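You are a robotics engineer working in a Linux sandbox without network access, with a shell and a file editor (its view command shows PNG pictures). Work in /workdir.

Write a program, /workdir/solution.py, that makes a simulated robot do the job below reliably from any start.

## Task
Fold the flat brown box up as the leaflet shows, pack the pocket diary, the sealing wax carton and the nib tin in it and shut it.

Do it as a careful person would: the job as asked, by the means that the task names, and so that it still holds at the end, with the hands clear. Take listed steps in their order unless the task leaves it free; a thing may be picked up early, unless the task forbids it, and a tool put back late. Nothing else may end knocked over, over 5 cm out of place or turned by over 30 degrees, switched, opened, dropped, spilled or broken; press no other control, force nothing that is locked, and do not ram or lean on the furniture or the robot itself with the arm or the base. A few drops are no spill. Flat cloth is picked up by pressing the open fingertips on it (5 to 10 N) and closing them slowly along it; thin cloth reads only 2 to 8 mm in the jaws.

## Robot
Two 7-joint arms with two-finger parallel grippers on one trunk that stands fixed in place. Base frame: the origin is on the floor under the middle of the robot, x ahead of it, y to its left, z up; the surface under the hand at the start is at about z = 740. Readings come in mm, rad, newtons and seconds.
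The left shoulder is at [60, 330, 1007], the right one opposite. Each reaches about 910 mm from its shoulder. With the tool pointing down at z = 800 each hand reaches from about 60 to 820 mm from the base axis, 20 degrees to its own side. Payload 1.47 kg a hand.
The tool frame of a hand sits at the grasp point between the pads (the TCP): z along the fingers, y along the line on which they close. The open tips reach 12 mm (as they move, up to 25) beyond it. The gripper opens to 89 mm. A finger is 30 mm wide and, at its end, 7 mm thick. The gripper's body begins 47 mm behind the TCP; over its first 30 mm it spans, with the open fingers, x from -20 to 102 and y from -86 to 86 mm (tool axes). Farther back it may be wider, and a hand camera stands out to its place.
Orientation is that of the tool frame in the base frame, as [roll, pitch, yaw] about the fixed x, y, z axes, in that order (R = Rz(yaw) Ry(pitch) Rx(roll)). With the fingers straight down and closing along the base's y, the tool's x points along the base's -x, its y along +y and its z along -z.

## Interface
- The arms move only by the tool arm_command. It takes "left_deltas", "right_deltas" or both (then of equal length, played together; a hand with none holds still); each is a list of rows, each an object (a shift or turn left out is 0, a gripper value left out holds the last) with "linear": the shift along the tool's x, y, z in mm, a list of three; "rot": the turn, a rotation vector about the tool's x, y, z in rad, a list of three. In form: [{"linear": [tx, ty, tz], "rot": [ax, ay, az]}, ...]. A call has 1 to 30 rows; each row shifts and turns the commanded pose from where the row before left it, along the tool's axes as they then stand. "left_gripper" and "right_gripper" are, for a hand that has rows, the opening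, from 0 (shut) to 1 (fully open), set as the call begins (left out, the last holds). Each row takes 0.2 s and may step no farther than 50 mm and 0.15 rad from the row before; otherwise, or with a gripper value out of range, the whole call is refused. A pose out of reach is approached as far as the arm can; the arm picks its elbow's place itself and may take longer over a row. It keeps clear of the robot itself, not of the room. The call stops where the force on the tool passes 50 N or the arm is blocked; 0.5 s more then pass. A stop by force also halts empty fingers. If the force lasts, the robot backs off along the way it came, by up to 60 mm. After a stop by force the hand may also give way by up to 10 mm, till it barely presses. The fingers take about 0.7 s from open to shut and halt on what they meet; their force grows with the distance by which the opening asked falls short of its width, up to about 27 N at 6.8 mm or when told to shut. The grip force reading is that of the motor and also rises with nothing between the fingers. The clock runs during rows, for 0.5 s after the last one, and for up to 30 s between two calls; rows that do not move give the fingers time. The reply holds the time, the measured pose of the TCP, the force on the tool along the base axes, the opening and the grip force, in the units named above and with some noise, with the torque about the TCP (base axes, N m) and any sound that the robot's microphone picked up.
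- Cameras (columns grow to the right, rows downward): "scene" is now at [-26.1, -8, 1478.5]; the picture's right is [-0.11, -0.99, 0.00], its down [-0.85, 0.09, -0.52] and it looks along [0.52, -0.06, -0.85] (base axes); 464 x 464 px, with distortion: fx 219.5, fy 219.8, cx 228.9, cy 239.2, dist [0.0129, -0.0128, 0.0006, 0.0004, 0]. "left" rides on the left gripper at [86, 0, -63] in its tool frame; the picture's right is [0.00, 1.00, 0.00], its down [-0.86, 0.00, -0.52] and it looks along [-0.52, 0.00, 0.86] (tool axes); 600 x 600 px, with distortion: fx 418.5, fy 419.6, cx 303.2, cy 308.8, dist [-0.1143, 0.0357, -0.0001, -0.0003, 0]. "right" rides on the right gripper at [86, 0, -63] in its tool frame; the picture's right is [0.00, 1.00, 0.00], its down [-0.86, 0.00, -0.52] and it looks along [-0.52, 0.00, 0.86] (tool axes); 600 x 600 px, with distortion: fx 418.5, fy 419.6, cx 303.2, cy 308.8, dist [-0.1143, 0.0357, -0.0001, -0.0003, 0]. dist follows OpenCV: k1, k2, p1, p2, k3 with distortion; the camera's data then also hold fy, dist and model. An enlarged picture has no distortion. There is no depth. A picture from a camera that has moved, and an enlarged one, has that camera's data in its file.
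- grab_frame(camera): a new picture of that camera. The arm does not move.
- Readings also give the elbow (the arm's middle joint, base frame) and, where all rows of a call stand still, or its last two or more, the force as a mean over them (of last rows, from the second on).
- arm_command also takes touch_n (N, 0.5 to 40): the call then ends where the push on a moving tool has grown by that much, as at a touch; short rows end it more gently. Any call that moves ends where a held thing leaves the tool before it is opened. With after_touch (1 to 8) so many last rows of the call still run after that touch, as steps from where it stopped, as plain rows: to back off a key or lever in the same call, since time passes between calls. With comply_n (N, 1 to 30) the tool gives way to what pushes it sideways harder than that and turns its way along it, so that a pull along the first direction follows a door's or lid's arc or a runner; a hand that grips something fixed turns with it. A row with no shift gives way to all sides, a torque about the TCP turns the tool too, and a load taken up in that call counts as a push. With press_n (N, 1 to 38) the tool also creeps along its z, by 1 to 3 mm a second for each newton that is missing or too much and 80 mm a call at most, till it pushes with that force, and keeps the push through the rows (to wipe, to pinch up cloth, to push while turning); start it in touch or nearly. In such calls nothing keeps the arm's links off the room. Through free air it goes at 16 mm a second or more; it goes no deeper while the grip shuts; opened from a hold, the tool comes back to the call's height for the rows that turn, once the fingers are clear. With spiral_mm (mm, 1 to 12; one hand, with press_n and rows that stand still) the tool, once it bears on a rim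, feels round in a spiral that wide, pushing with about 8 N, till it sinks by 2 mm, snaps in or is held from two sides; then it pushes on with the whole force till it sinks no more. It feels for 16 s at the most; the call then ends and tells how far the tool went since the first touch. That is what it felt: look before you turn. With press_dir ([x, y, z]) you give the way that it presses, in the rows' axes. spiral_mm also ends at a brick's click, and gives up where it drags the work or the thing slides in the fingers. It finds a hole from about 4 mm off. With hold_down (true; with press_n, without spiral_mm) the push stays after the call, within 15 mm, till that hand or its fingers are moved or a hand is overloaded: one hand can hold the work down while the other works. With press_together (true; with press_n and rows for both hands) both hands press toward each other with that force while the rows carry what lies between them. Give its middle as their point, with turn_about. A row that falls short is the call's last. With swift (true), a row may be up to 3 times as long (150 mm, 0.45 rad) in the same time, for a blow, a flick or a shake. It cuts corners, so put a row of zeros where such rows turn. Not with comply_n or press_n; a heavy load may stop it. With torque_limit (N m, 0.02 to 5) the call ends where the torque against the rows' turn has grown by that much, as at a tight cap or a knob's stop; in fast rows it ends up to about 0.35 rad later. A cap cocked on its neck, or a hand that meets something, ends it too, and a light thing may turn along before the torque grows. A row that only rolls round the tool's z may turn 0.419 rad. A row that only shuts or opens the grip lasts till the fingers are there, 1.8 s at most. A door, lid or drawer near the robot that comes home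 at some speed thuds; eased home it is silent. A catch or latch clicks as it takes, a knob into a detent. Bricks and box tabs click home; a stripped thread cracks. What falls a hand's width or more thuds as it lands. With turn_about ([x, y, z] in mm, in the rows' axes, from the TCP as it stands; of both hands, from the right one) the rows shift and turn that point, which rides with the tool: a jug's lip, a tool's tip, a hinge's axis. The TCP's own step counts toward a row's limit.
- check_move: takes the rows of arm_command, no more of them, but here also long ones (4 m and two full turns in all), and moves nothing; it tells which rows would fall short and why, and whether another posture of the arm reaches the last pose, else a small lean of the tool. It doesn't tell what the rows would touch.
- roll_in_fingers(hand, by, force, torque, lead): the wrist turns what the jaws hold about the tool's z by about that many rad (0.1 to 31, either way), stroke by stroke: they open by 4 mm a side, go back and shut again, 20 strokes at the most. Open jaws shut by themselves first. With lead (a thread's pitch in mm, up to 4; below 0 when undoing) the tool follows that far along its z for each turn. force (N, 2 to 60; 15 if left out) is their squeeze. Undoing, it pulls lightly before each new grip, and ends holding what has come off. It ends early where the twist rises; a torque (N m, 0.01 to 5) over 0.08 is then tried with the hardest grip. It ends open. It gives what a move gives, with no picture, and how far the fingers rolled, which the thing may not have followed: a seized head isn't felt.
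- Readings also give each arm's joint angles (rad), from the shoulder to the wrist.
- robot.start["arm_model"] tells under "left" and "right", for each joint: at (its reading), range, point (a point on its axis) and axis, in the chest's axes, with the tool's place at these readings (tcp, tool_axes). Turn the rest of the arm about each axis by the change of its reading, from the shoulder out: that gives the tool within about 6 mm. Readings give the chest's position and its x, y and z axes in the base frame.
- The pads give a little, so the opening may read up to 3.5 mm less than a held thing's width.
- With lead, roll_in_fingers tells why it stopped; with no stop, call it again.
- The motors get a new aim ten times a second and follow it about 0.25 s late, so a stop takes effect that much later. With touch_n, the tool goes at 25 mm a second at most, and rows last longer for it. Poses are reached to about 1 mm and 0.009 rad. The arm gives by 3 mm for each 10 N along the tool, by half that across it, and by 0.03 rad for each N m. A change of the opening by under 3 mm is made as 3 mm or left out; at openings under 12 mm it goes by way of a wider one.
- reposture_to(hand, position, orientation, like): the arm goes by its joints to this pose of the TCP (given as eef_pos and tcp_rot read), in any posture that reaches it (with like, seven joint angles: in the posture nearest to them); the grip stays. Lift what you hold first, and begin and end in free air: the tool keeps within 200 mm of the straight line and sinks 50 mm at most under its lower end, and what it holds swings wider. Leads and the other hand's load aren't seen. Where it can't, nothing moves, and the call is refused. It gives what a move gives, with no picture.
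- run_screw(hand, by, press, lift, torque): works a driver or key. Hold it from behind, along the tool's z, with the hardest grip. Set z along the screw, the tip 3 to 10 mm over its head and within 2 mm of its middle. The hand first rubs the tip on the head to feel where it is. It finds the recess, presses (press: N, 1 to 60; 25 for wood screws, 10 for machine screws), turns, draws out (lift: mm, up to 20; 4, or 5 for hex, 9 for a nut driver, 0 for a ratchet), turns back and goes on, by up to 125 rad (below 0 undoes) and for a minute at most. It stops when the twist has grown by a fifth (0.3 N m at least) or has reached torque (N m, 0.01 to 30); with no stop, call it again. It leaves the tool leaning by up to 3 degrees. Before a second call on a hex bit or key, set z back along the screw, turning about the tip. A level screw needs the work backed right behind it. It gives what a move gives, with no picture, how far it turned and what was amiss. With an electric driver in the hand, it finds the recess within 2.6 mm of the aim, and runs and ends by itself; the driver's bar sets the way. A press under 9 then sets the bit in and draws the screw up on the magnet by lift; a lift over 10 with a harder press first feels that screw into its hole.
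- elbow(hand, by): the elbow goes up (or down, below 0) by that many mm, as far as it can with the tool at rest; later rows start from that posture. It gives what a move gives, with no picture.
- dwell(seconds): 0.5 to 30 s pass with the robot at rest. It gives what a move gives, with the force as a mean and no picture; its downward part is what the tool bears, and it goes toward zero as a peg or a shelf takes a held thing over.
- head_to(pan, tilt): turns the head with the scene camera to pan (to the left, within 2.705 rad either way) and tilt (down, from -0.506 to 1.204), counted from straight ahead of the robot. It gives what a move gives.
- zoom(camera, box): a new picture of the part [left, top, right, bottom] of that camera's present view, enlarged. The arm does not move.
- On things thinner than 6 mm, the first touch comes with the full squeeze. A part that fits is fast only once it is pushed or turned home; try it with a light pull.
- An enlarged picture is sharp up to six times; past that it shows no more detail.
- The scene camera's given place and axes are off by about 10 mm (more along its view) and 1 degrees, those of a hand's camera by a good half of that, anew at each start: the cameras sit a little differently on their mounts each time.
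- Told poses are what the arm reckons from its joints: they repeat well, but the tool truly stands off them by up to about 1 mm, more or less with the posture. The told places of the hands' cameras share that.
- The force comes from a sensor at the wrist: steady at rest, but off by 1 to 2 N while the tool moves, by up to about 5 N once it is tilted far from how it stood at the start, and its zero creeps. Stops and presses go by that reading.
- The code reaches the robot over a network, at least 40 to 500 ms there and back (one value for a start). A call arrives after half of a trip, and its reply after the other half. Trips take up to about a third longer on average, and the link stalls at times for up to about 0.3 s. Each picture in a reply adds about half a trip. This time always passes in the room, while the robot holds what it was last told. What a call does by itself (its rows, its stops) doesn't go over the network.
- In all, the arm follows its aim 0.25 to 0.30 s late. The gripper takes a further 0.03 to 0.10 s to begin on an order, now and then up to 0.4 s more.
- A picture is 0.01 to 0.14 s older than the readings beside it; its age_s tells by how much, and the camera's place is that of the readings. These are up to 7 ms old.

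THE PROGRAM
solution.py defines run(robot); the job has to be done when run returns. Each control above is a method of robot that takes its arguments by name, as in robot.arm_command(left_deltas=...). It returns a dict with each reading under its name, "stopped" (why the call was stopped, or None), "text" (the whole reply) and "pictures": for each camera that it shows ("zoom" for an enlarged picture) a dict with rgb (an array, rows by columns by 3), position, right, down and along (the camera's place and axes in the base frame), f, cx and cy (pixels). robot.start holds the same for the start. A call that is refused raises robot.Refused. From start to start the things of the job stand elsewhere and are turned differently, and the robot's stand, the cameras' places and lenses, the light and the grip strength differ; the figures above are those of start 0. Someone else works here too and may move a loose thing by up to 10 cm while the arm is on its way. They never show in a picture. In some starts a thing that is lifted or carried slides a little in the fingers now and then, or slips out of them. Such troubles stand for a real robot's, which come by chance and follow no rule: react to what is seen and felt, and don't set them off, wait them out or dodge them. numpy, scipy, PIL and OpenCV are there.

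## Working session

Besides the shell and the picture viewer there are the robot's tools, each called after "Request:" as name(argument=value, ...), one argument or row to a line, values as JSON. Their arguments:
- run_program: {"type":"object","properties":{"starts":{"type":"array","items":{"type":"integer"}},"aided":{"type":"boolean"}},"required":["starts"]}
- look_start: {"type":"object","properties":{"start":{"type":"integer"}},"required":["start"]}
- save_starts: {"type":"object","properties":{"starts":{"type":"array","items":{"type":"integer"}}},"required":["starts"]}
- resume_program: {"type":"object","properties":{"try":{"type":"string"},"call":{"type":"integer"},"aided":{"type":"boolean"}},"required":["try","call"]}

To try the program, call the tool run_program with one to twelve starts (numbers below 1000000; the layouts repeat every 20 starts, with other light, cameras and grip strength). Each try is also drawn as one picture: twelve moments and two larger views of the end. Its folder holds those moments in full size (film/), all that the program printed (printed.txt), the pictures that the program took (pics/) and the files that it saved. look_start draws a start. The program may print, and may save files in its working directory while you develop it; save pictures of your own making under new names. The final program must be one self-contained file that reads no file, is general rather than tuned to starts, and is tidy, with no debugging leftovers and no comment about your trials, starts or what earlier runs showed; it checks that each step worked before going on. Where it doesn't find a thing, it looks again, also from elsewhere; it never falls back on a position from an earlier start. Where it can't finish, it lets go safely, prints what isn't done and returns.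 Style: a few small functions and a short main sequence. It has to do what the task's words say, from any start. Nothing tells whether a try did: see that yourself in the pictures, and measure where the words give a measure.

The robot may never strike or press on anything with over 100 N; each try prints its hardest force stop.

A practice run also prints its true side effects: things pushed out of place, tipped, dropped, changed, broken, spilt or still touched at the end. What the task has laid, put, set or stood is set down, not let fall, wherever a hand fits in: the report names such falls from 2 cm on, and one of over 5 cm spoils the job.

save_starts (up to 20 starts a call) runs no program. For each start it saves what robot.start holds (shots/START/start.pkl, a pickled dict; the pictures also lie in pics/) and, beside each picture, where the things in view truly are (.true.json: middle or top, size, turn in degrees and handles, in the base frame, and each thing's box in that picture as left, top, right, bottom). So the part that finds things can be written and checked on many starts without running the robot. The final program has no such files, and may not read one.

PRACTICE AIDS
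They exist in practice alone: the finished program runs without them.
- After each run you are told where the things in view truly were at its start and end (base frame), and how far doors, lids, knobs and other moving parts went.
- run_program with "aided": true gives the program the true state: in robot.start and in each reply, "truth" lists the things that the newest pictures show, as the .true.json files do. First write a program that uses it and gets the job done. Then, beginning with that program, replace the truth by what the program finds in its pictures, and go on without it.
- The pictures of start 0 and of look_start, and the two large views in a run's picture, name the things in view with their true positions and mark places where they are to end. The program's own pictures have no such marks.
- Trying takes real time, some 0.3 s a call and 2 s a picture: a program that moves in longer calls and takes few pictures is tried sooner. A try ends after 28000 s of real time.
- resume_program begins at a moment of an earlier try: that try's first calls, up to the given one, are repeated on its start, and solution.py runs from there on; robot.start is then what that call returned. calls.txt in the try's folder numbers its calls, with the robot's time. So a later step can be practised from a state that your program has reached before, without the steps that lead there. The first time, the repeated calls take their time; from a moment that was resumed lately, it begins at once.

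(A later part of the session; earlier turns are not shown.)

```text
truly, at the end (base frame, mm): flat brown box middle [427.0, -160.0, 741.0], turned 177.0 degrees; flat brown box inside top [427.0, -162.0, 743.0], turned 177.0 degrees; leaflet middle [731.0, -219.0, 873.0], turned -85.0 degrees; flat brown box left back ear middle [489.0, -258.0, 763.0], turned to 89.3 degrees (shut 90.0, open 0.0); flat brown box left lid wing middle [513.0, -170.0, 768.0], turned to 92.8 degrees (shut 90.0, open 0.0); flat brown box left side middle [519.0, -166.0, 763.0], turned to 89.6 degrees (shut 90.0, open 0.0); flat brown box wall top middle [433.0, -67.0, 784.0], turned to 90.8 degrees (shut 90.0, open 0.0); flat brown box lid middle [427.0, -168.0, 785.0], turned to 92.7 degrees (shut 90.0, open 0.0); flat brown box back wall middle [422.0, -258.0, 763.0], turned to 87.0 degrees (shut 90.0, open 0.0); flat brown box front wall middle [433.0, -64.0, 763.0], turned to 89.3 degrees (shut 90.0, open 0.0); flat brown box lid flap middle [432.0, -75.0, 768.0], turned to 86.6 degrees (shut 90.0, open 0.0); flat brown box inner wall middle [433.0, -71.0, 763.0], turned to 88.3 degrees (shut 90.0, open 0.0); order tray middle [455.0, 231.0, 745.0], turned 158.0 degrees; flat brown box right lid wing middle [341.0, -160.0, 768.0], turned to 92.0 degrees (shut 90.0, open 0.0); flat brown box right side middle [336.0, -155.0, 763.0], turned to 89.8 degrees (shut 90.0, open 0.0); green cloth middle [673.0, 300.0, 761.0], its own corners [[708.0, 216.0, 763.0], [581.0, 256.0, 743.0], [641.0, 276.0, 783.0], [766.0, 287.0, 741.0]], 30% lying open
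truly, parts that move: flat brown box front wall turns from 90 (shut) to 0 (open) degrees: -0 at the start, -0 to 91.5 on the way, 89.3 at the end; flat brown box wall top turns from 90 (shut) to 0 (open) degrees: 0 at the start, -0.2 to 97.9 on the way, 90.8 at the end; flat brown box right side turns from 90 (shut) to 0 (open) degrees: 0 at the start, 0 to 139.1 on the way, 89.8 at the end; flat brown box inner wall turns from 90 (shut) to 0 (open) degrees: 0 at the start, 0 to 109.1 on the way, 88.3 at the end; flat brown box right front ear turns from 90 (shut) to 0 (open) degrees: -0 at the start, -10 to 160.1 on the way, 89.5 at the end; flat brown box left side turns from 90 (shut) to 0 (open) degrees: 0 at the start, 0 to 139.3 on the way, 89.6 at the end; flat brown box left front ear turns from 90 (shut) to 0 (open) degrees: -0 at the start, -10.3 to 160.3 on the way, 89.5 at the end; flat brown box back wall turns from 90 (shut) to 0 (open) degrees: -0 at the start, -2.3 to 90.6 on the way, 87 at the end
The box is folded, packed and shut.

start 85: the program ran to its end; ended at 826 s after 538 calls; force stops 0; side effects: none; picture: runs/054_start85/film.png
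truly, at the start (base frame, mm): flat brown box middle [506.0, -188.0, 741.0], turned -175.0 degrees; pocket diary middle [370.0, 107.0, 752.0], turned -179.0 degrees; flat brown box inside top [506.0, -190.0, 743.0], turned -175.0 degrees; sealing wax carton middle [369.0, 182.0, 752.0], turned -179.0 degrees; nib tin middle [368.0, 251.0, 752.0], turned -179.0 degrees; flat brown box back wall middle [516.0, -306.0, 741.0], turned to -0.0 degrees (shut 90.0, open 0.0); flat brown box right side middle [393.0, -199.0, 741.0], turned to 0.0 degrees (shut 90.0, open 0.0); flat brown box right back ear middle [404.0, -316.0, 741.0], turned to 0.0 degrees (shut 90.0, open 0.0); flat brown box left side middle [618.0, -178.0, 741.0], turned to 0.0 degrees (shut 90.0, open 0.0); flat brown box front wall middle [495.0, -71.0, 741.0], turned to -0.0 degrees (shut 90.0, open 0.0); flat brown box left back ear middle [629.0, -295.0, 741.0], turned to 0.0 degrees (shut 90.0, open 0.0); flat brown box wall top middle [492.0, -46.0, 741.0], turned to 0.0 degrees (shut 90.0, open 0.0); flat brown box right front ear middle [382.0, -79.0, 741.0], turned to -0.0 degrees (shut 90.0, open 0.0); flat brown box inner wall middle [490.0, -22.0, 741.0], turned to 0.0 degrees (shut 90.0, open 0.0); flat brown box left front ear middle [607.0, -58.0, 741.0], turned to -0.0 degrees (shut 90.0, open 0.0); green cloth middle [723.0, 250.0, 761.0], its own corners [[758.0, 166.0, 763.0], [631.0, 206.0, 743.0], [691.0, 226.0, 783.0], [816.0, 237.0, 741.0]], 30% lying open
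truly, at the end (base frame, mm): flat brown box middle [439.0, -174.0, 741.0], turned -177.0 degrees; flat brown box inside top [439.0, -176.0, 743.0], turned -177.0 degrees; flat brown box left back ear middle [511.0, -264.0, 763.0], turned to 89.3 degrees (shut 90.0, open 0.0); flat brown box left lid wing middle [525.0, -173.0, 767.0], turned to 91.0 degrees (shut 90.0, open 0.0); flat brown box lid middle [439.0, -181.0, 784.0], turned to 93.4 degrees (shut 90.0, open 0.0); flat brown box left side middle [530.0, -169.0, 763.0], turned to 89.7 degrees (shut 90.0, open 0.0); flat brown box back wall middle [444.0, -272.0, 763.0], turned to 87.1 degrees (shut 90.0, open 0.0); flat brown box wall top middle [433.0, -81.0, 785.0], turned to 89.8 degrees (shut 90.0, open 0.0); flat brown box front wall middle [433.0, -77.0, 763.0], turned to 89.3 degrees (shut 90.0, open 0.0); flat brown box lid flap middle [434.0, -89.0, 766.0], turned to 86.1 degrees (shut 90.0, open 0.0); flat brown box inner wall middle [433.0, -84.0, 763.0], turned to 89.3 degrees (shut 90.0, open 0.0); leaflet middle [808.0, -235.0, 873.0], turned -77.0 degrees; flat brown box right lid wing middle [353.0, -183.0, 767.0], turned to 94.2 degrees (shut 90.0, open 0.0); order tray middle [369.0, 179.0, 745.0], turned -179.0 degrees; flat brown box right side middle [347.0, -179.0, 763.0], turned to 89.9 degrees (shut 90.0, open 0.0); green cloth middle [723.0, 250.0, 761.0], its own corners [[758.0, 166.0, 763.0], [631.0, 206.0, 743.0], [691.0, 226.0, 783.0], [816.0, 237.0, 741.0]], 30% lying open
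truly, parts that move: flat brown box back wall turns from 90 (shut) to 0 (open) degrees: -0 at the start, -2.3 to 90.6 on the way, 87.1 at the end; flat brown box right side turns from 90 (shut) to 0 (open) degrees: 0 at the start, 0 to 139.6 on the way, 89.9 at the end; flat brown box right back ear turns from 90 (shut) to 0 (open) degrees: 0 at the start, -10.9 to 153.9 on the way, 89.3 at the end; flat brown box left side turns from 90 (shut) to 0 (open) degrees: 0 at the start, 0 to 139 on the way, 89.7 at the end; flat brown box front wall turns from 90 (shut) to 0 (open) degrees: -0 at the start, -0 to 91.4 on the way, 89.3 at the end; flat brown box left back ear turns from 90 (shut) to 0 (open) degrees: 0 at the start, -9.8 to 162.4 on the way, 89.3 at the end; flat brown box wall top turns from 90 (shut) to 0 (open) degrees: 0 at the start, -0.1 to 97.6 on the way, 89.8 at the end; flat brown box right front ear turns from 90 (shut) to 0 (open) degrees: -0 at the start, -10.9 to 157 on the way, 89.5 at the end
Letting go and looking again: the sealing wax carton has been moved
The box is folded, packed and shut.

start 87: the program ran to its end; ended at 988 s after 526 calls; force stops 0; side effects: none; picture: runs/054_start87/film.png
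truly, at the start (base frame, mm): flat brown box middle [433.0, -216.0, 741.0], turned 177.0 degrees; pocket diary middle [421.0, 94.0, 752.0], turned 164.0 degrees; flat brown box inside top [433.0, -217.0, 743.0], turned 177.0 degrees; sealing wax carton middle [442.0, 166.0, 752.0], turned 164.0 degrees; nib tin middle [462.0, 232.0, 752.0], turned 164.0 degrees; flat brown box front wall middle [440.0, -97.0, 741.0], turned to -0.0 degrees (shut 90.0, open 0.0); flat brown box wall top middle [442.0, -73.0, 741.0], turned to 0.0 degrees (shut 90.0, open 0.0); flat brown box right side middle [320.0, -209.0, 741.0], turned to 0.0 degrees (shut 90.0, open 0.0); flat brown box left side middle [546.0, -222.0, 741.0], turned to 0.0 degrees (shut 90.0, open 0.0); order tray middle [442.0, 163.0, 745.0], turned 164.0 degrees; flat brown box inner wall middle [443.0, -48.0, 741.0], turned to 0.0 degrees (shut 90.0, open 0.0); flat brown box right front ear middle [327.0, -89.0, 741.0], turned to -0.0 degrees (shut 90.0, open 0.0); flat brown box left front ear middle [553.0, -102.0, 741.0], turned to -0.0 degrees (shut 90.0, open 0.0); flat brown box back wall middle [426.0, -334.0, 741.0], turned to -0.0 degrees (shut 90.0, open 0.0); flat brown box right back ear middle [313.0, -326.0, 741.0], turned to 0.0 degrees (shut 90.0, open 0.0); flat brown box left back ear middle [539.0, -340.0, 741.0], turned to 0.0 degrees (shut 90.0, open 0.0)
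truly, at the end (base frame, mm): flat brown box middle [417.0, -192.0, 741.0], turned -178.0 degrees; flat brown box inside top [417.0, -194.0, 743.0], turned -178.0 degrees; flat brown box left lid wing middle [503.0, -194.0, 768.0], turned to 92.6 degrees (shut 90.0, open 0.0); leaflet middle [756.0, -296.0, 873.0], turned -76.0 degrees; flat brown box left side middle [509.0, -189.0, 763.0], turned to 89.9 degrees (shut 90.0, open 0.0); flat brown box lid middle [417.0, -199.0, 784.0], turned to 93.0 degrees (shut 90.0, open 0.0); flat brown box back wall middle [420.0, -290.0, 763.0], turned to 87.1 degrees (shut 90.0, open 0.0); flat brown box wall top middle [414.0, -98.0, 785.0], turned to 89.6 degrees (shut 90.0, open 0.0); order tray middle [442.0, 163.0, 745.0], turned 164.0 degrees; green cloth middle [673.0, 200.0, 761.0], its own corners [[708.0, 116.0, 763.0], [581.0, 156.0, 743.0], [641.0, 176.0, 783.0], [766.0, 187.0, 741.0]], 30% lying open; flat brown box front wall middle [414.0, -95.0, 763.0], turned to 89.3 degrees (shut 90.0, open 0.0); flat brown box lid flap middle [415.0, -107.0, 767.0], turned to 86.4 degrees (shut 90.0, open 0.0); flat brown box inner wall middle [415.0, -102.0, 763.0], turned to 89.5 degrees (shut 90.0, open 0.0); flat brown box right lid wing middle [331.0, -199.0, 768.0], turned to 93.7 degrees (shut 90.0, open 0.0); flat brown box right side middle [326.0, -194.0, 763.0], turned to 90.0 degrees (shut 90.0, open 0.0)
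truly, parts that move: flat brown box front wall turns from 90 (shut) to 0 (open) degrees: -0 at the start, -0 to 91.5 on the way, 89.3 at the end; flat brown box wall top turns from 90 (shut) to 0 (open) degrees: 0 at the start, 0 to 97.8 on the way, 89.6 at the end; flat brown box right side turns from 90 (shut) to 0 (open) degrees: 0 at the start, 0 to 138.3 on the way, 90 at the end; flat brown box left side turns from 90 (shut) to 0 (open) degrees: 0 at the start, 0 to 141 on the way, 89.9 at the end; flat brown box inner wall turns from 90 (shut) to 0 (open) degrees: 0 at the start, 0 to 109.4 on the way, 89.5 at the end; flat brown box right front ear turns from 90 (shut) to 0 (open) degrees: -0 at the start, -8.2 to 158.2 on the way, 89.5 at the end; flat brown box left front ear turns from 90 (shut) to 0 (open) degrees: -0 at the start, -14 to 156.4 on the way, 89.5 at the end; flat brown box back wall turns from 90 (shut) to 0 (open) degrees: -0 at the start, -2.3 to 90.6 on the way, 87.1 at the end
The box is folded, packed and shut.

start 89: the program ran to its end; ended at 792 s after 523 calls; force stops 0; side effects: none; picture: runs/054_start89/film.png
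truly, at the start (base frame, mm): flat brown box middle [411.0, -192.0, 741.0], turned -175.0 degrees; pocket diary middle [351.0, 160.0, 752.0], turned 152.0 degrees; flat brown box inside top [412.0, -194.0, 743.0], turned -175.0 degrees; sealing wax carton middle [387.0, 226.0, 752.0], turned 152.0 degrees; nib tin middle [420.0, 287.0, 752.0], turned 152.0 degrees; flat brown box front wall middle [400.0, -74.0, 741.0], turned to -0.0 degrees (shut 90.0, open 0.0); flat brown box left front ear middle [513.0, -61.0, 741.0], turned to -0.0 degrees (shut 90.0, open 0.0); flat brown box wall top middle [398.0, -49.0, 741.0], turned to 0.0 degrees (shut 90.0, open 0.0); flat brown box inner wall middle [396.0, -25.0, 741.0], turned to 0.0 degrees (shut 90.0, open 0.0); flat brown box left side middle [524.0, -181.0, 741.0], turned to 0.0 degrees (shut 90.0, open 0.0); order tray middle [385.0, 224.0, 745.0], turned 152.0 degrees; flat brown box right front ear middle [288.0, -83.0, 741.0], turned to -0.0 degrees (shut 90.0, open 0.0); flat brown box right side middle [299.0, -203.0, 741.0], turned to 0.0 degrees (shut 90.0, open 0.0); leaflet middle [742.0, -167.0, 873.0], turned -106.0 degrees; flat brown box back wall middle [423.0, -310.0, 741.0], turned to -0.0 degrees (shut 90.0, open 0.0); flat brown box left back ear middle [535.0, -298.0, 741.0], turned to 0.0 degrees (shut 90.0, open 0.0)
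truly, at the end (base frame, mm): flat brown box middle [431.0, -154.0, 741.0], turned -179.0 degrees; flat brown box inside top [431.0, -155.0, 743.0], turned -179.0 degrees; flat brown box left back ear middle [500.0, -246.0, 763.0], turned to 89.3 degrees (shut 90.0, open 0.0); leaflet middle [742.0, -167.0, 873.0], turned -106.0 degrees; flat brown box wall top middle [429.0, -60.0, 784.0], turned to 92.1 degrees (shut 90.0, open 0.0); flat brown box left lid wing middle [517.0, -157.0, 767.0], turned to 93.4 degrees (shut 90.0, open 0.0); flat brown box left side middle [523.0, -152.0, 763.0], turned to 89.6 degrees (shut 90.0, open 0.0); flat brown box lid middle [431.0, -161.0, 783.0], turned to 93.6 degrees (shut 90.0, open 0.0); flat brown box back wall middle [433.0, -251.0, 763.0], turned to 87.1 degrees (shut 90.0, open 0.0); flat brown box front wall middle [429.0, -57.0, 763.0], turned to 89.3 degrees (shut 90.0, open 0.0); flat brown box inner wall middle [430.0, -64.0, 763.0], turned to 86.9 degrees (shut 90.0, open 0.0); flat brown box lid flap middle [430.0, -69.0, 765.0], turned to 85.9 degrees (shut 90.0, open 0.0); flat brown box right lid wing middle [345.0, -160.0, 767.0], turned to 93.9 degrees (shut 90.0, open 0.0); order tray middle [385.0, 224.0, 745.0], turned 152.0 degrees; flat brown box right side middle [339.0, -155.0, 763.0], turned to 89.7 degrees (shut 90.0, open 0.0); green cloth middle [673.0, 300.0, 761.0], its own corners [[708.0, 216.0, 763.0], [581.0, 256.0, 743.0], [641.0, 276.0, 783.0], [766.0, 287.0, 741.0]], 30% lying open
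truly, parts that move: flat brown box front wall turns from 90 (shut) to 0 (open) degrees: -0 at the start, -0 to 91.4 on the way, 89.3 at the end; flat brown box left front ear turns from 90 (shut) to 0 (open) degrees: -0 at the start, -14.1 to 164.5 on the way, 89.5 at the end; flat brown box wall top turns from 90 (shut) to 0 (open) degrees: 0 at the start, 0 to 97 on the way, 92.1 at the end; flat brown box inner wall turns from 90 (shut) to 0 (open) degrees: 0 at the start, 0 to 109.1 on the way, 86.9 at the end; flat brown box left side turns from 90 (shut) to 0 (open) degrees: 0 at the start, 0 to 141.1 on the way, 89.6 at the end; flat brown box right front ear turns from 90 (shut) to 0 (open) degrees: -0 at the start, -12.5 to 154.3 on the way, 89.5 at the end; flat brown box right side turns from 90 (shut) to 0 (open) degrees: 0 at the start, 0 to 140.3 on the way, 89.7 at the end; flat brown box back wall turns from 90 (shut) to 0 (open) degrees: -0 at the start, -2.3 to 90.6 on the way, 87.1 at the end
The box is folded, packed and shut.

start 90: the program ran to its end; ended at 1028 s after 544 calls; force stops 0; side effects: none; picture: runs/054_start90/film.png
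truly, at the start (base frame, mm): flat brown box middle [523.0, -108.0, 741.0], turned 169.0 degrees; pocket diary middle [615.0, 181.0, 752.0], turned -88.0 degrees; flat brown box inside top [523.0, -109.0, 743.0], turned 169.0 degrees; sealing wax carton middle [540.0, 179.0, 752.0], turned -88.0 degrees; nib tin middle [471.0, 176.0, 752.0], turned -88.0 degrees; order tray middle [543.0, 179.0, 745.0], turned -88.0 degrees; flat brown box inner wall middle [555.0, 57.0, 741.0], turned to 0.0 degrees (shut 90.0, open 0.0); flat brown box right front ear middle [435.0, 32.0, 741.0], turned to -0.0 degrees (shut 90.0, open 0.0); flat brown box right side middle [412.0, -86.0, 741.0], turned to 0.0 degrees (shut 90.0, open 0.0); flat brown box wall top middle [550.0, 33.0, 741.0], turned to 0.0 degrees (shut 90.0, open 0.0); flat brown box right back ear middle [390.0, -202.0, 741.0], turned to 0.0 degrees (shut 90.0, open 0.0); flat brown box front wall middle [545.0, 8.0, 741.0], turned to -0.0 degrees (shut 90.0, open 0.0); flat brown box back wall middle [500.0, -224.0, 741.0], turned to -0.0 degrees (shut 90.0, open 0.0); green cloth middle [773.0, 300.0, 761.0], its own corners [[808.0, 216.0, 763.0], [681.0, 256.0, 743.0], [741.0, 276.0, 783.0], [866.0, 287.0, 741.0]], 30% lying open; flat brown box right lid wing middle [377.0, -318.0, 741.0], turned to 0.0 degrees (shut 90.0, open 0.0); flat brown box left front ear middle [657.0, -11.0, 741.0], turned to -0.0 degrees (shut 90.0, open 0.0)
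truly, at the end (base frame, mm): flat brown box middle [413.0, -149.0, 741.0], turned 177.0 degrees; flat brown box inside top [413.0, -150.0, 743.0], turned 177.0 degrees; flat brown box left back ear middle [476.0, -245.0, 763.0], turned to 89.3 degrees (shut 90.0, open 0.0); flat brown box wall top middle [417.0, -55.0, 785.0], turned to 90.6 degrees (shut 90.0, open 0.0); flat brown box left lid wing middle [498.0, -157.0, 766.0], turned to 94.3 degrees (shut 90.0, open 0.0); flat brown box left side middle [504.0, -153.0, 763.0], turned to 89.7 degrees (shut 90.0, open 0.0); order tray middle [543.0, 179.0, 745.0], turned -88.0 degrees; flat brown box front wall middle [417.0, -52.0, 763.0], turned to 89.3 degrees (shut 90.0, open 0.0); flat brown box lid middle [412.0, -156.0, 783.0], turned to 93.7 degrees (shut 90.0, open 0.0); flat brown box inner wall middle [417.0, -59.0, 763.0], turned to 88.4 degrees (shut 90.0, open 0.0); flat brown box lid flap middle [417.0, -64.0, 765.0], turned to 85.8 degrees (shut 90.0, open 0.0); flat brown box back wall middle [408.0, -246.0, 763.0], turned to 87.1 degrees (shut 90.0, open 0.0); leaflet middle [841.0, -158.0, 873.0], turned -102.0 degrees; flat brown box right lid wing middle [327.0, -149.0, 766.0], turned to 93.2 degrees (shut 90.0, open 0.0); flat brown box right side middle [321.0, -145.0, 763.0], turned to 90.0 degrees (shut 90.0, open 0.0); green cloth middle [773.0, 300.0, 761.0], its own corners [[808.0, 216.0, 763.0], [681.0, 256.0, 743.0], [741.0, 276.0, 783.0], [866.0, 287.0, 741.0]], 30% lying open
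truly, parts that move: flat brown box inner wall turns from 90 (shut) to 0 (open) degrees: 0 at the start, 0 to 109.1 on the way, 88.4 at the end; flat brown box right front ear turns from 90 (shut) to 0 (open) degrees: -0 at the start, -5.4 to 159.7 on the way, 89.5 at the end; flat brown box right side turns from 90 (shut) to 0 (open) degrees: 0 at the start, 0 to 137 on the way, 90 at the end; flat brown box wall top turns from 90 (shut) to 0 (open) degrees: 0 at the start, 0 to 97 on the way, 90.6 at the end; flat brown box right back ear turns from 90 (shut) to 0 (open) degrees: 0 at the start, -5.4 to 157 on the way, 89.3 at the end; flat brown box front wall turns from 90 (shut) to 0 (open) degrees: -0 at the start, -0 to 91.5 on the way, 89.3 at the end; flat brown box back wall turns from 90 (shut) to 0 (open) degrees: -0 at the start, -0 to 90.6 on the way, 87.1 at the end; flat brown box right lid wing turns from 90 (shut) to 0 (open) degrees: 0 at the start, -0.3 to 164.7 on the way, 93.2 at the end
The box is folded, packed and shut.

start 91: the program ran to its end; ended at 1079 s after 523 calls; force stops 0; side effects: none; picture: runs/054_start91/film.png
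truly, at the start (base frame, mm): flat brown box middle [409.0, -162.0, 741.0], turned -170.0 degrees; pocket diary middle [428.0, 184.0, 752.0], turned -142.0 degrees; flat brown box inside top [410.0, -164.0, 743.0], turned -170.0 degrees; sealing wax carton middle [382.0, 243.0, 752.0], turned -142.0 degrees; nib tin middle [339.0, 297.0, 752.0], turned -142.0 degrees; flat brown box left side middle [521.0, -142.0, 741.0], turned to 0.0 degrees (shut 90.0, open 0.0); flat brown box front wall middle [388.0, -46.0, 741.0], turned to -0.0 degrees (shut 90.0, open 0.0); flat brown box left front ear middle [499.0, -24.0, 741.0], turned to -0.0 degrees (shut 90.0, open 0.0); flat brown box wall top middle [384.0, -22.0, 741.0], turned to 0.0 degrees (shut 90.0, open 0.0); flat brown box inner wall middle [380.0, 3.0, 741.0], turned to 0.0 degrees (shut 90.0, open 0.0); leaflet middle [688.0, -83.0, 873.0], turned -83.0 degrees; flat brown box right side middle [298.0, -182.0, 741.0], turned to 0.0 degrees (shut 90.0, open 0.0); flat brown box back wall middle [430.0, -279.0, 741.0], turned to -0.0 degrees (shut 90.0, open 0.0); flat brown box left back ear middle [541.0, -258.0, 741.0], turned to 0.0 degrees (shut 90.0, open 0.0); flat brown box right front ear middle [277.0, -64.0, 741.0], turned to -0.0 degrees (shut 90.0, open 0.0); order tray middle [384.0, 241.0, 745.0], turned -142.0 degrees
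truly, at the end (base frame, mm): flat brown box middle [437.0, -155.0, 741.0], turned -177.0 degrees; flat brown box inside top [437.0, -156.0, 743.0], turned -177.0 degrees; flat brown box left back ear middle [509.0, -245.0, 763.0], turned to 89.3 degrees (shut 90.0, open 0.0); leaflet middle [688.0, -83.0, 873.0], turned -83.0 degrees; flat brown box wall top middle [432.0, -61.0, 784.0], turned to 92.4 degrees (shut 90.0, open 0.0); flat brown box left lid wing middle [523.0, -155.0, 767.0], turned to 92.9 degrees (shut 90.0, open 0.0); flat brown box lid middle [437.0, -162.0, 784.0], turned to 93.1 degrees (shut 90.0, open 0.0); flat brown box left side middle [528.0, -150.0, 763.0], turned to 89.9 degrees (shut 90.0, open 0.0); flat brown box back wall middle [442.0, -252.0, 763.0], turned to 87.1 degrees (shut 90.0, open 0.0); flat brown box front wall middle [432.0, -58.0, 763.0], turned to 89.3 degrees (shut 90.0, open 0.0); flat brown box lid flap middle [433.0, -69.0, 767.0], turned to 86.3 degrees (shut 90.0, open 0.0); flat brown box inner wall middle [433.0, -65.0, 763.0], turned to 86.6 degrees (shut 90.0, open 0.0); flat brown box right lid wing middle [351.0, -163.0, 767.0], turned to 93.1 degrees (shut 90.0, open 0.0); flat brown box right side middle [346.0, -159.0, 763.0], turned to 89.9 degrees (shut 90.0, open 0.0); order tray middle [384.0, 241.0, 745.0], turned -142.0 degrees; green cloth middle [673.0, 300.0, 761.0], its own corners [[708.0, 216.0, 763.0], [581.0, 256.0, 743.0], [641.0, 276.0, 783.0], [766.0, 287.0, 741.0]], 30% lying open
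truly, parts that move: flat brown box left side turns from 90 (shut) to 0 (open) degrees: 0 at the start, 0 to 141.3 on the way, 89.9 at the end; flat brown box front wall turns from 90 (shut) to 0 (open) degrees: -0 at the start, -0 to 91.5 on the way, 89.3 at the end; flat brown box left front ear turns from 90 (shut) to 0 (open) degrees: -0 at the start, -14.5 to 159.8 on the way, 89.5 at the end; flat brown box wall top turns from 90 (shut) to 0 (open) degrees: 0 at the start, 0 to 97.9 on the way, 92.4 at the end; flat brown box inner wall turns from 90 (shut) to 0 (open) degrees: 0 at the start, 0 to 108.7 on the way, 86.6 at the end; flat brown box right side turns from 90 (shut) to 0 (open) degrees: 0 at the start, 0 to 139.3 on the way, 89.9 at the end; flat brown box back wall turns from 90 (shut) to 0 (open) degrees: -0 at the start, -2.4 to 90.6 on the way, 87.1 at the end; flat brown box left back ear turns from 90 (shut) to 0 (open) degrees: 0 at the start, -14.5 to 157.8 on the way, 89.3 at the end
The box is folded, packed and shut.

start 92: the program ran to its end; ended at 880 s after 558 calls; force stops 0; side effects: none; picture: runs/054_start92/film.png
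truly, at the start (base frame, mm): flat brown box middle [509.0, -94.0, 741.0], turned -160.0 degrees; pocket diary middle [447.0, 205.0, 752.0], turned 144.0 degrees; flat brown box inside top [509.0, -96.0, 743.0], turned -160.0 degrees; sealing wax carton middle [491.0, 265.0, 752.0], turned 144.0 degrees; nib tin middle [532.0, 321.0, 752.0], turned 144.0 degrees; order tray middle [489.0, 263.0, 745.0], turned 144.0 degrees; flat brown box right side middle [402.0, -133.0, 741.0], turned to 0.0 degrees (shut 90.0, open 0.0); green cloth middle [773.0, 350.0, 761.0], its own corners [[808.0, 266.0, 763.0], [682.0, 306.0, 743.0], [741.0, 326.0, 783.0], [866.0, 337.0, 741.0]], 30% lying open; flat brown box right back ear middle [443.0, -244.0, 741.0], turned to 0.0 degrees (shut 90.0, open 0.0); flat brown box right front ear middle [361.0, -20.0, 741.0], turned to -0.0 degrees (shut 90.0, open 0.0); flat brown box back wall middle [549.0, -205.0, 741.0], turned to -0.0 degrees (shut 90.0, open 0.0); flat brown box front wall middle [468.0, 17.0, 741.0], turned to -0.0 degrees (shut 90.0, open 0.0); flat brown box wall top middle [459.0, 40.0, 741.0], turned to 0.0 degrees (shut 90.0, open 0.0); flat brown box left side middle [615.0, -55.0, 741.0], turned to 0.0 degrees (shut 90.0, open 0.0); flat brown box inner wall middle [451.0, 63.0, 741.0], turned to 0.0 degrees (shut 90.0, open 0.0); flat brown box left front ear middle [573.0, 58.0, 741.0], turned to -0.0 degrees (shut 90.0, open 0.0)
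truly, at the end (base frame, mm): flat brown box middle [420.0, -147.0, 741.0], turned 179.0 degrees; flat brown box inside top [420.0, -149.0, 743.0], turned 179.0 degrees; flat brown box left back ear middle [485.0, -242.0, 763.0], turned to 89.3 degrees (shut 90.0, open 0.0); flat brown box wall top middle [422.0, -53.0, 785.0], turned to 89.4 degrees (shut 90.0, open 0.0); flat brown box left lid wing middle [507.0, -153.0, 767.0], turned to 90.2 degrees (shut 90.0, open 0.0); flat brown box left side middle [511.0, -149.0, 763.0], turned to 89.7 degrees (shut 90.0, open 0.0); flat brown box lid middle [420.0, -154.0, 783.0], turned to 93.6 degrees (shut 90.0, open 0.0); flat brown box back wall middle [418.0, -245.0, 763.0], turned to 87.1 degrees (shut 90.0, open 0.0); flat brown box front wall middle [422.0, -50.0, 763.0], turned to 89.3 degrees (shut 90.0, open 0.0); flat brown box inner wall middle [422.0, -57.0, 763.0], turned to 89.7 degrees (shut 90.0, open 0.0); flat brown box lid flap middle [422.0, -62.0, 765.0], turned to 85.9 degrees (shut 90.0, open 0.0); order tray middle [489.0, 263.0, 745.0], turned 144.0 degrees; leaflet middle [831.0, -50.0, 873.0], turned -103.0 degrees; flat brown box right lid wing middle [333.0, -150.0, 767.0], turned to 91.4 degrees (shut 90.0, open 0.0); flat brown box right side middle [328.0, -145.0, 763.0], turned to 89.8 degrees (shut 90.0, open 0.0)
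truly, parts that move: flat brown box right side turns from 90 (shut) to 0 (open) degrees: 0 at the start, 0 to 139.8 on the way, 89.8 at the end; flat brown box right back ear turns from 90 (shut) to 0 (open) degrees: 0 at the start, -11.5 to 158.1 on the way, 89.3 at the end; flat brown box right front ear turns from 90 (shut) to 0 (open) degrees: -0 at the start, -11.5 to 158.7 on the way, 89.5 at the end; flat brown box back wall turns from 90 (shut) to 0 (open) degrees: -0 at the start, -2.4 to 90.6 on the way, 87.1 at the end; flat brown box front wall turns from 90 (shut) to 0 (open) degrees: -0 at the start, -0 to 91.4 on the way, 89.3 at the end; flat brown box wall top turns from 90 (shut) to 0 (open) degrees: 0 at the start, 0 to 97.8 on the way, 89.4 at the end; flat brown box left side turns from 90 (shut) to 0 (open) degrees: 0 at the start, 0 to 139.4 on the way, 89.7 at the end; flat brown box inner wall turns from 90 (shut) to 0 (open) degrees: 0 at the start, 0 to 108.9 on the way, 89.7 at the end
The box is folded, packed and shut.
```

```bash
cd /workdir; for s in 78 98 85; do echo == $s; grep -B14 -A26 "PRINT Letting" runs/054_start$s/log.txt | grep -v "park:\|repose" | cut -c1-210; done
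```

```text
== 78
  pick_up:904 L[129.9 417.7   8.6]F[ 0.4  0.  -0.2]w54.0
  off c485 nib tin 5.0 true -2.6 (54, 56, 36, np.float64(280.85223596440517))
  pick_up:908 L[130.  417.9   9. ]F[ 0.5  0.2 -0.2]w36.0
  carry:914 L[45.3  1.5 57. ]F[ 0.2 -0.1 -0.7]w36.0
  check c491 t928 [ 467.8 -169.    -2. ] err[ 1.8  2.  -0. ]
  off c492 nib tin 5.0 true -2.8 (54, 56, 36, np.float64(280.85223596440517))
  put_in:926 L[44.5  0.9 57.2]F[ 0.3 -0.3 -0.6]w36.0
  put_in:927 L[44.8  0.7  7.9]F[ 0.3 -0.2  0.2]w36.0
  put_in:930 L[44.8  0.8  7.9]F[ 0.3  0.  -0.2]w46.0
  put_in:931 L[43.4 -0.7 78.7]F[ 0.5  0.  -0.3]w46.0
  spot c499 nib tin [ -24.5   -7.6 1480.1] None 
  spot c502 nib tin [ -24.5   -7.6 1480.1] [ 837.5 -705.5  157.1] err[ 327.5 -535.5  -20.9] z751
PRINT Letting go and looking again: the nib tin does not lie well in the box
LOOK c507 t950 [ 467.8 -169.    -2. ] err[ 1.8  2.  -0. ] | F:89 T:89 I:90 B:28 Fl:60 Wn:94 Wf:94 Sf:90 Eff:90 Ebf:90
  pack:936 R[ 100.8 -245.5  290.4]F[-0.4 -0.4 -0.1]w0.0
  spot c509 nib tin [ -24.5   -7.6 1480.1] None 
  spot c512 nib tin [ -24.5   -7.6 1480.1] [ 514.6 -168.1  177.3] err[ 4.6  1.9 -0.7] z751
  close_in:860 L[ 75.9   2.6 125.8]F[ 0.2 -0.1  0.1]w88.8
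  spot c514 nib tin [ 629.3 -174.4  952.1] [ 511.  -166.3  180. ] err[1.  3.7 2. ] z751
LOOK c519 t964 [ 467.9 -169.1   -2. ] err[1.9 1.9 0. ] | F:89 T:89 I:90 B:28 Fl:60 Wn:94 Wf:94 Sf:90 Eff:90 Ebf:90
STEP 16 shut_lid() c519
  lower_lid:792 L[ 1.3 84.6 76. ]F[ 0.4 -2.4  0.1]w0.0 R[  -0.5 -374.5  129.3]F[-0.5 -0.2 -0.4]w0.0
  check c523 t970 [ 467.9 -169.1   -2. ] err[1.9 1.9 0. ]
  hold_down:533 L[ 0.9 85.2 58.2]F[ 0.7 -2.5 -0.2]w0.0
  hold_down:533 L[ 1.1 84.1 50.6]F[ 0.6 -2.5  0.4]w0.0
  hold_down:533 L[ 1.1 83.  48.4]F[-3.2  1.9 18.2]w0.0
  check c529 t977 [ 467.9 -169.1   -2. ] err[1.9 1.9 0. ]
  lower_lid:796 R[  -0.6 -291.3   58.1]F[-0.3 -0.  -0.8]w0.0
  lower_lid:797 R[  -1.1 -116.5  201.4]F[-0.6 -0.6 -0.4]w0.0
  lower_lid:798 R[-0.2  3.1 92.2]F[-0.2  0.1  1.1]w0.0
  lower_lid:800 L[  0.4 105.6  58.7]F[ 0.3 -2.5 -0.5]w0.0 ERR[  0.1   1.5 -10.7   0.1   0.3  -0.9]
  lower_lid:800 L[ -2.1 153.6  83.4]F[ 0.3 -2.2 -0.5]w0.0
  shut_lid:808 L[  1.  146.9 142.7]F[ 0.3 -1.7 -0.2]w34.8
  shut_lid:809 L[ 0.3 84.  88.9]F[ 0.8 -1.2  0.1]w35.2
  shut_lid:810 R[   0.  -106.6   31.8]F[-0.3 -0.   0.1]w0.0
== 98
  spot c459 pocket diary [ -24.4   -7.7 1480.2] [ 425.8 -220.3  178. ] err[-2.2 -0.3 -0. ] z751
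LOOK c465 t751 [ 455.  -175.2   -2.2] err[-2.   0.8 -0.2] | F:89 T:89 I:90 B:28 Fl:60 Wf:93 Sf:90 Eff:90 Ebf:88
STEP 14 pack('sealing wax carton',) c465
  pack:936 R[ 114.5 -240.1  290.6]F[-0.3  0.4 -0.1]w0.0
  spot c467 sealing wax carton [ -24.4   -7.8 1480.2] [563.3 194.1 139.9] err[ 0.3  4.1 -0.1] z752
  close_in:860 L[117.2 354.  124.4]F[0.8 0.5 0.6]w88.8
  spot c469 sealing wax carton [652.4 118.7 952.1] [563.7 192.4 140.5] err[0.7 2.4 0.5] z752
  spot c469 pocket diary [652.4 118.7 952.1] None 
  spot c469 nib tin [652.4 118.7 952.1] [609.3 244.7 139.8] err[ 1.3  1.7 -0.2] z752
  pick_up:903 L[ 93.6 370.5  69.1]F[0.5 0.  0.6]w48.3
  pick_up:904 L[ 94.6 370.7  19.4]F[0.6 0.4 1.4]w48.3
PRINT Letting go and looking again: something is in the way of the fingers at the sealing wax carton
  let_go:195 L[ 93.6 370.2 149.4]F[0.7 0.4 0.6]w48.3
LOOK c477 t766 [ 455.3 -175.2   -2.2] err[-1.7  0.8 -0.2] | F:89 T:89 I:90 B:28 Fl:60 Wf:93 Sf:90 Eff:90 Ebf:88
  pack:936 R[ 113.8 -240.   290.5]F[-0.1  0.2 -0.2]w0.0
  spot c479 sealing wax carton [ -24.4   -7.8 1480.2] [537.1 178.  138.6] err[0.1 4.  0.6] z752
  close_in:860 L[ 89.8 335.8 124.7]F[ 0.6 -0.1  1.2]w88.8
  spot c481 sealing wax carton [623.2 101.1 952.3] [538.  177.1 138.8] err[1.  3.1 0.8] z752
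  spot c481 pocket diary [623.2 101.1 952.3] None 
  spot c481 nib tin [623.2 101.1 952.3] [609.8 245.2 139.4] err[ 1.8  2.2 -0.6] z752
  pick_up:903 L[ 67.2 355.2  69. ]F[0.6 0.3 0.7]w47.5
  pick_up:904 L[ 67.4 355.    8.7]F[0.7 0.5 0.5]w47.5
  off c484 sealing wax carton 5.0 true 1.3 (48, 90, 30, np.float64(47.30437234995317))
  pick_up:908 L[ 67.5 355.1   9.1]F[0.5 0.1 0.5]w29.7
  carry:914 L[-26.   51.9  57.5]F[0.7 0.4 0. ]w29.7
  check c489 t781 [ 455.3 -175.2   -2.2] err[-1.7  0.8 -0.2]
  off c490 sealing wax carton 5.0 true 1.7 (48, 90, 30, np.float64(47.30437234995317))
  put_in:926 L[-26.4  51.8  57.8]F[0.8 0.3 0.3]w29.7
  put_in:927 L[-26.5  51.2   8.1]F[0.5 0.1 0.7]w29.7
  put_in:930 L[-26.5  51.2   8.1]F[0.5 0.2 0.6]w39.7
  put_in:931 L[-25.3  52.6  77.8]F[0.6 0.3 0.4]w39.7
  spot c497 sealing wax carton [ -24.4   -7.6 1480.2] None 
  spot c500 sealing wax carton [ -24.4   -7.7 1480.2] [ 430.  -121.5  178.6] err[-3.   0.5  0.6] z751
== 85
  spot c427 pocket diary [ -24.6   -7.9 1480.1] [ 419.1 -225.8    3.6] err[ 2.1  1.2 -0.4] z751
LOOK c432 t690 [ 440.8 -178.4    3.3] err[1.8 0.6 0.3] | F:89 T:90 B:28 Fl:61 Wn:94 Wf:91 Sf:90 Eff:90 Ebf:89
STEP 14 pack('sealing wax carton',) c432
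  pack:936 R[ 105.8 -246.   289.3]F[-0.8  0.2 -0.3]w0.0
  spot c434 sealing wax carton [ -24.6   -7.8 1480.1] [370.2 185.    1.7] err[1.2 3.  0.7] z752
  close_in:860 L[-21.  365.8 125.5]F[-0.4 -0.1  0.1]w88.7
  spot c436 sealing wax carton [485.  188.  953.3] [371.  184.4 180. ] err[ 2.   2.4 -1. ] z752
  spot c436 pocket diary [485.  188.  953.3] None 
  spot c436 nib tin [485.  188.  953.3] [370. 254. 180.] err[ 2.  3. -1.] z752
  pick_up:903 L[-49.9 365.6  70.2]F[-0.1 -0.1  0.3]w47.6
  pick_up:904 L[-50.1 366.1  10.6]F[ 0.1 -0.1  0. ]w47.6
  off c439 sealing wax carton -125.0 true 2.0 (48, 90, 30, np.float64(18.616666666666674))
PRINT Letting go and looking again: the sealing wax carton has been moved
  let_go:195 L[-50.1 365.5 140.3]F[-0.2 -0.1  0. ]w47.6
LOOK c445 t706 [ 440.8 -178.4    3.3] err[1.8 0.6 0.3] | F:89 T:90 B:28 Fl:61 Wn:94 Wf:91 Sf:90 Eff:90 Ebf:89
  pack:936 R[ 105.8 -247.5  289.8]F[-0.7  0.1 -0.3]w0.0
  spot c447 sealing wax carton [ -24.6   -7.9 1480.1] [374.7  87.    1.7] err[1.7 3.  1.7] z752
  close_in:860 L[-20.6 268.8 125.2]F[-0.2  0.   0.2]w88.7
  spot c449 sealing wax carton [490.7  90.  952.9] [375.   86.4 180. ] err[2.  2.4 0. ] z752
  spot c449 pocket diary [490.7  90.  952.9] None 
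  spot c449 nib tin [490.7  90.  952.9] None 
  pick_up:903 L[-50.  269.5  69.7]F[-0.  -0.4  0. ]w48.4
  pick_up:904 L[-50.5 269.    9.5]F[-0.1 -0.4  0.2]w48.4
  off c452 sealing wax carton 4.0 true -2.0 (48, 90, 30, np.float64(135.36141223358803))
  pick_up:908 L[-50.  268.9   9.7]F[-0.4 -0.1  0.4]w29.3
  carry:914 L[-25.4  53.   57.5]F[-0.2 -0.4 -0.6]w29.3
  check c457 t721 [ 440.8 -178.4    3.3] err[1.8 0.6 0.3]
  off c458 sealing wax carton 5.0 true -0.8 (48, 90, 30, np.float64(135.36141223358803))
  put_in:926 L[-25.4  53.3  58.2]F[-0.2 -0.4 -0.3]w29.3
  put_in:927 L[-25.7  52.2   8.6]F[ 0.2 -0.3  0.6]w29.3
  put_in:930 L[-25.7  52.3   8.7]F[-0.1  0.   0.5]w40.3
  put_in:931 L[-25.7  52.2  78.5]F[-0.1 -0.5  0. ]w40.3
  spot c466 sealing wax carton [ -24.6   -7.8 1480.1] None 
  spot c469 sealing wax carton [ -24.6   -7.8 1480.1] [ 411.1 -124.2    3. ] err[1.1 2.8 0. ] z751
```

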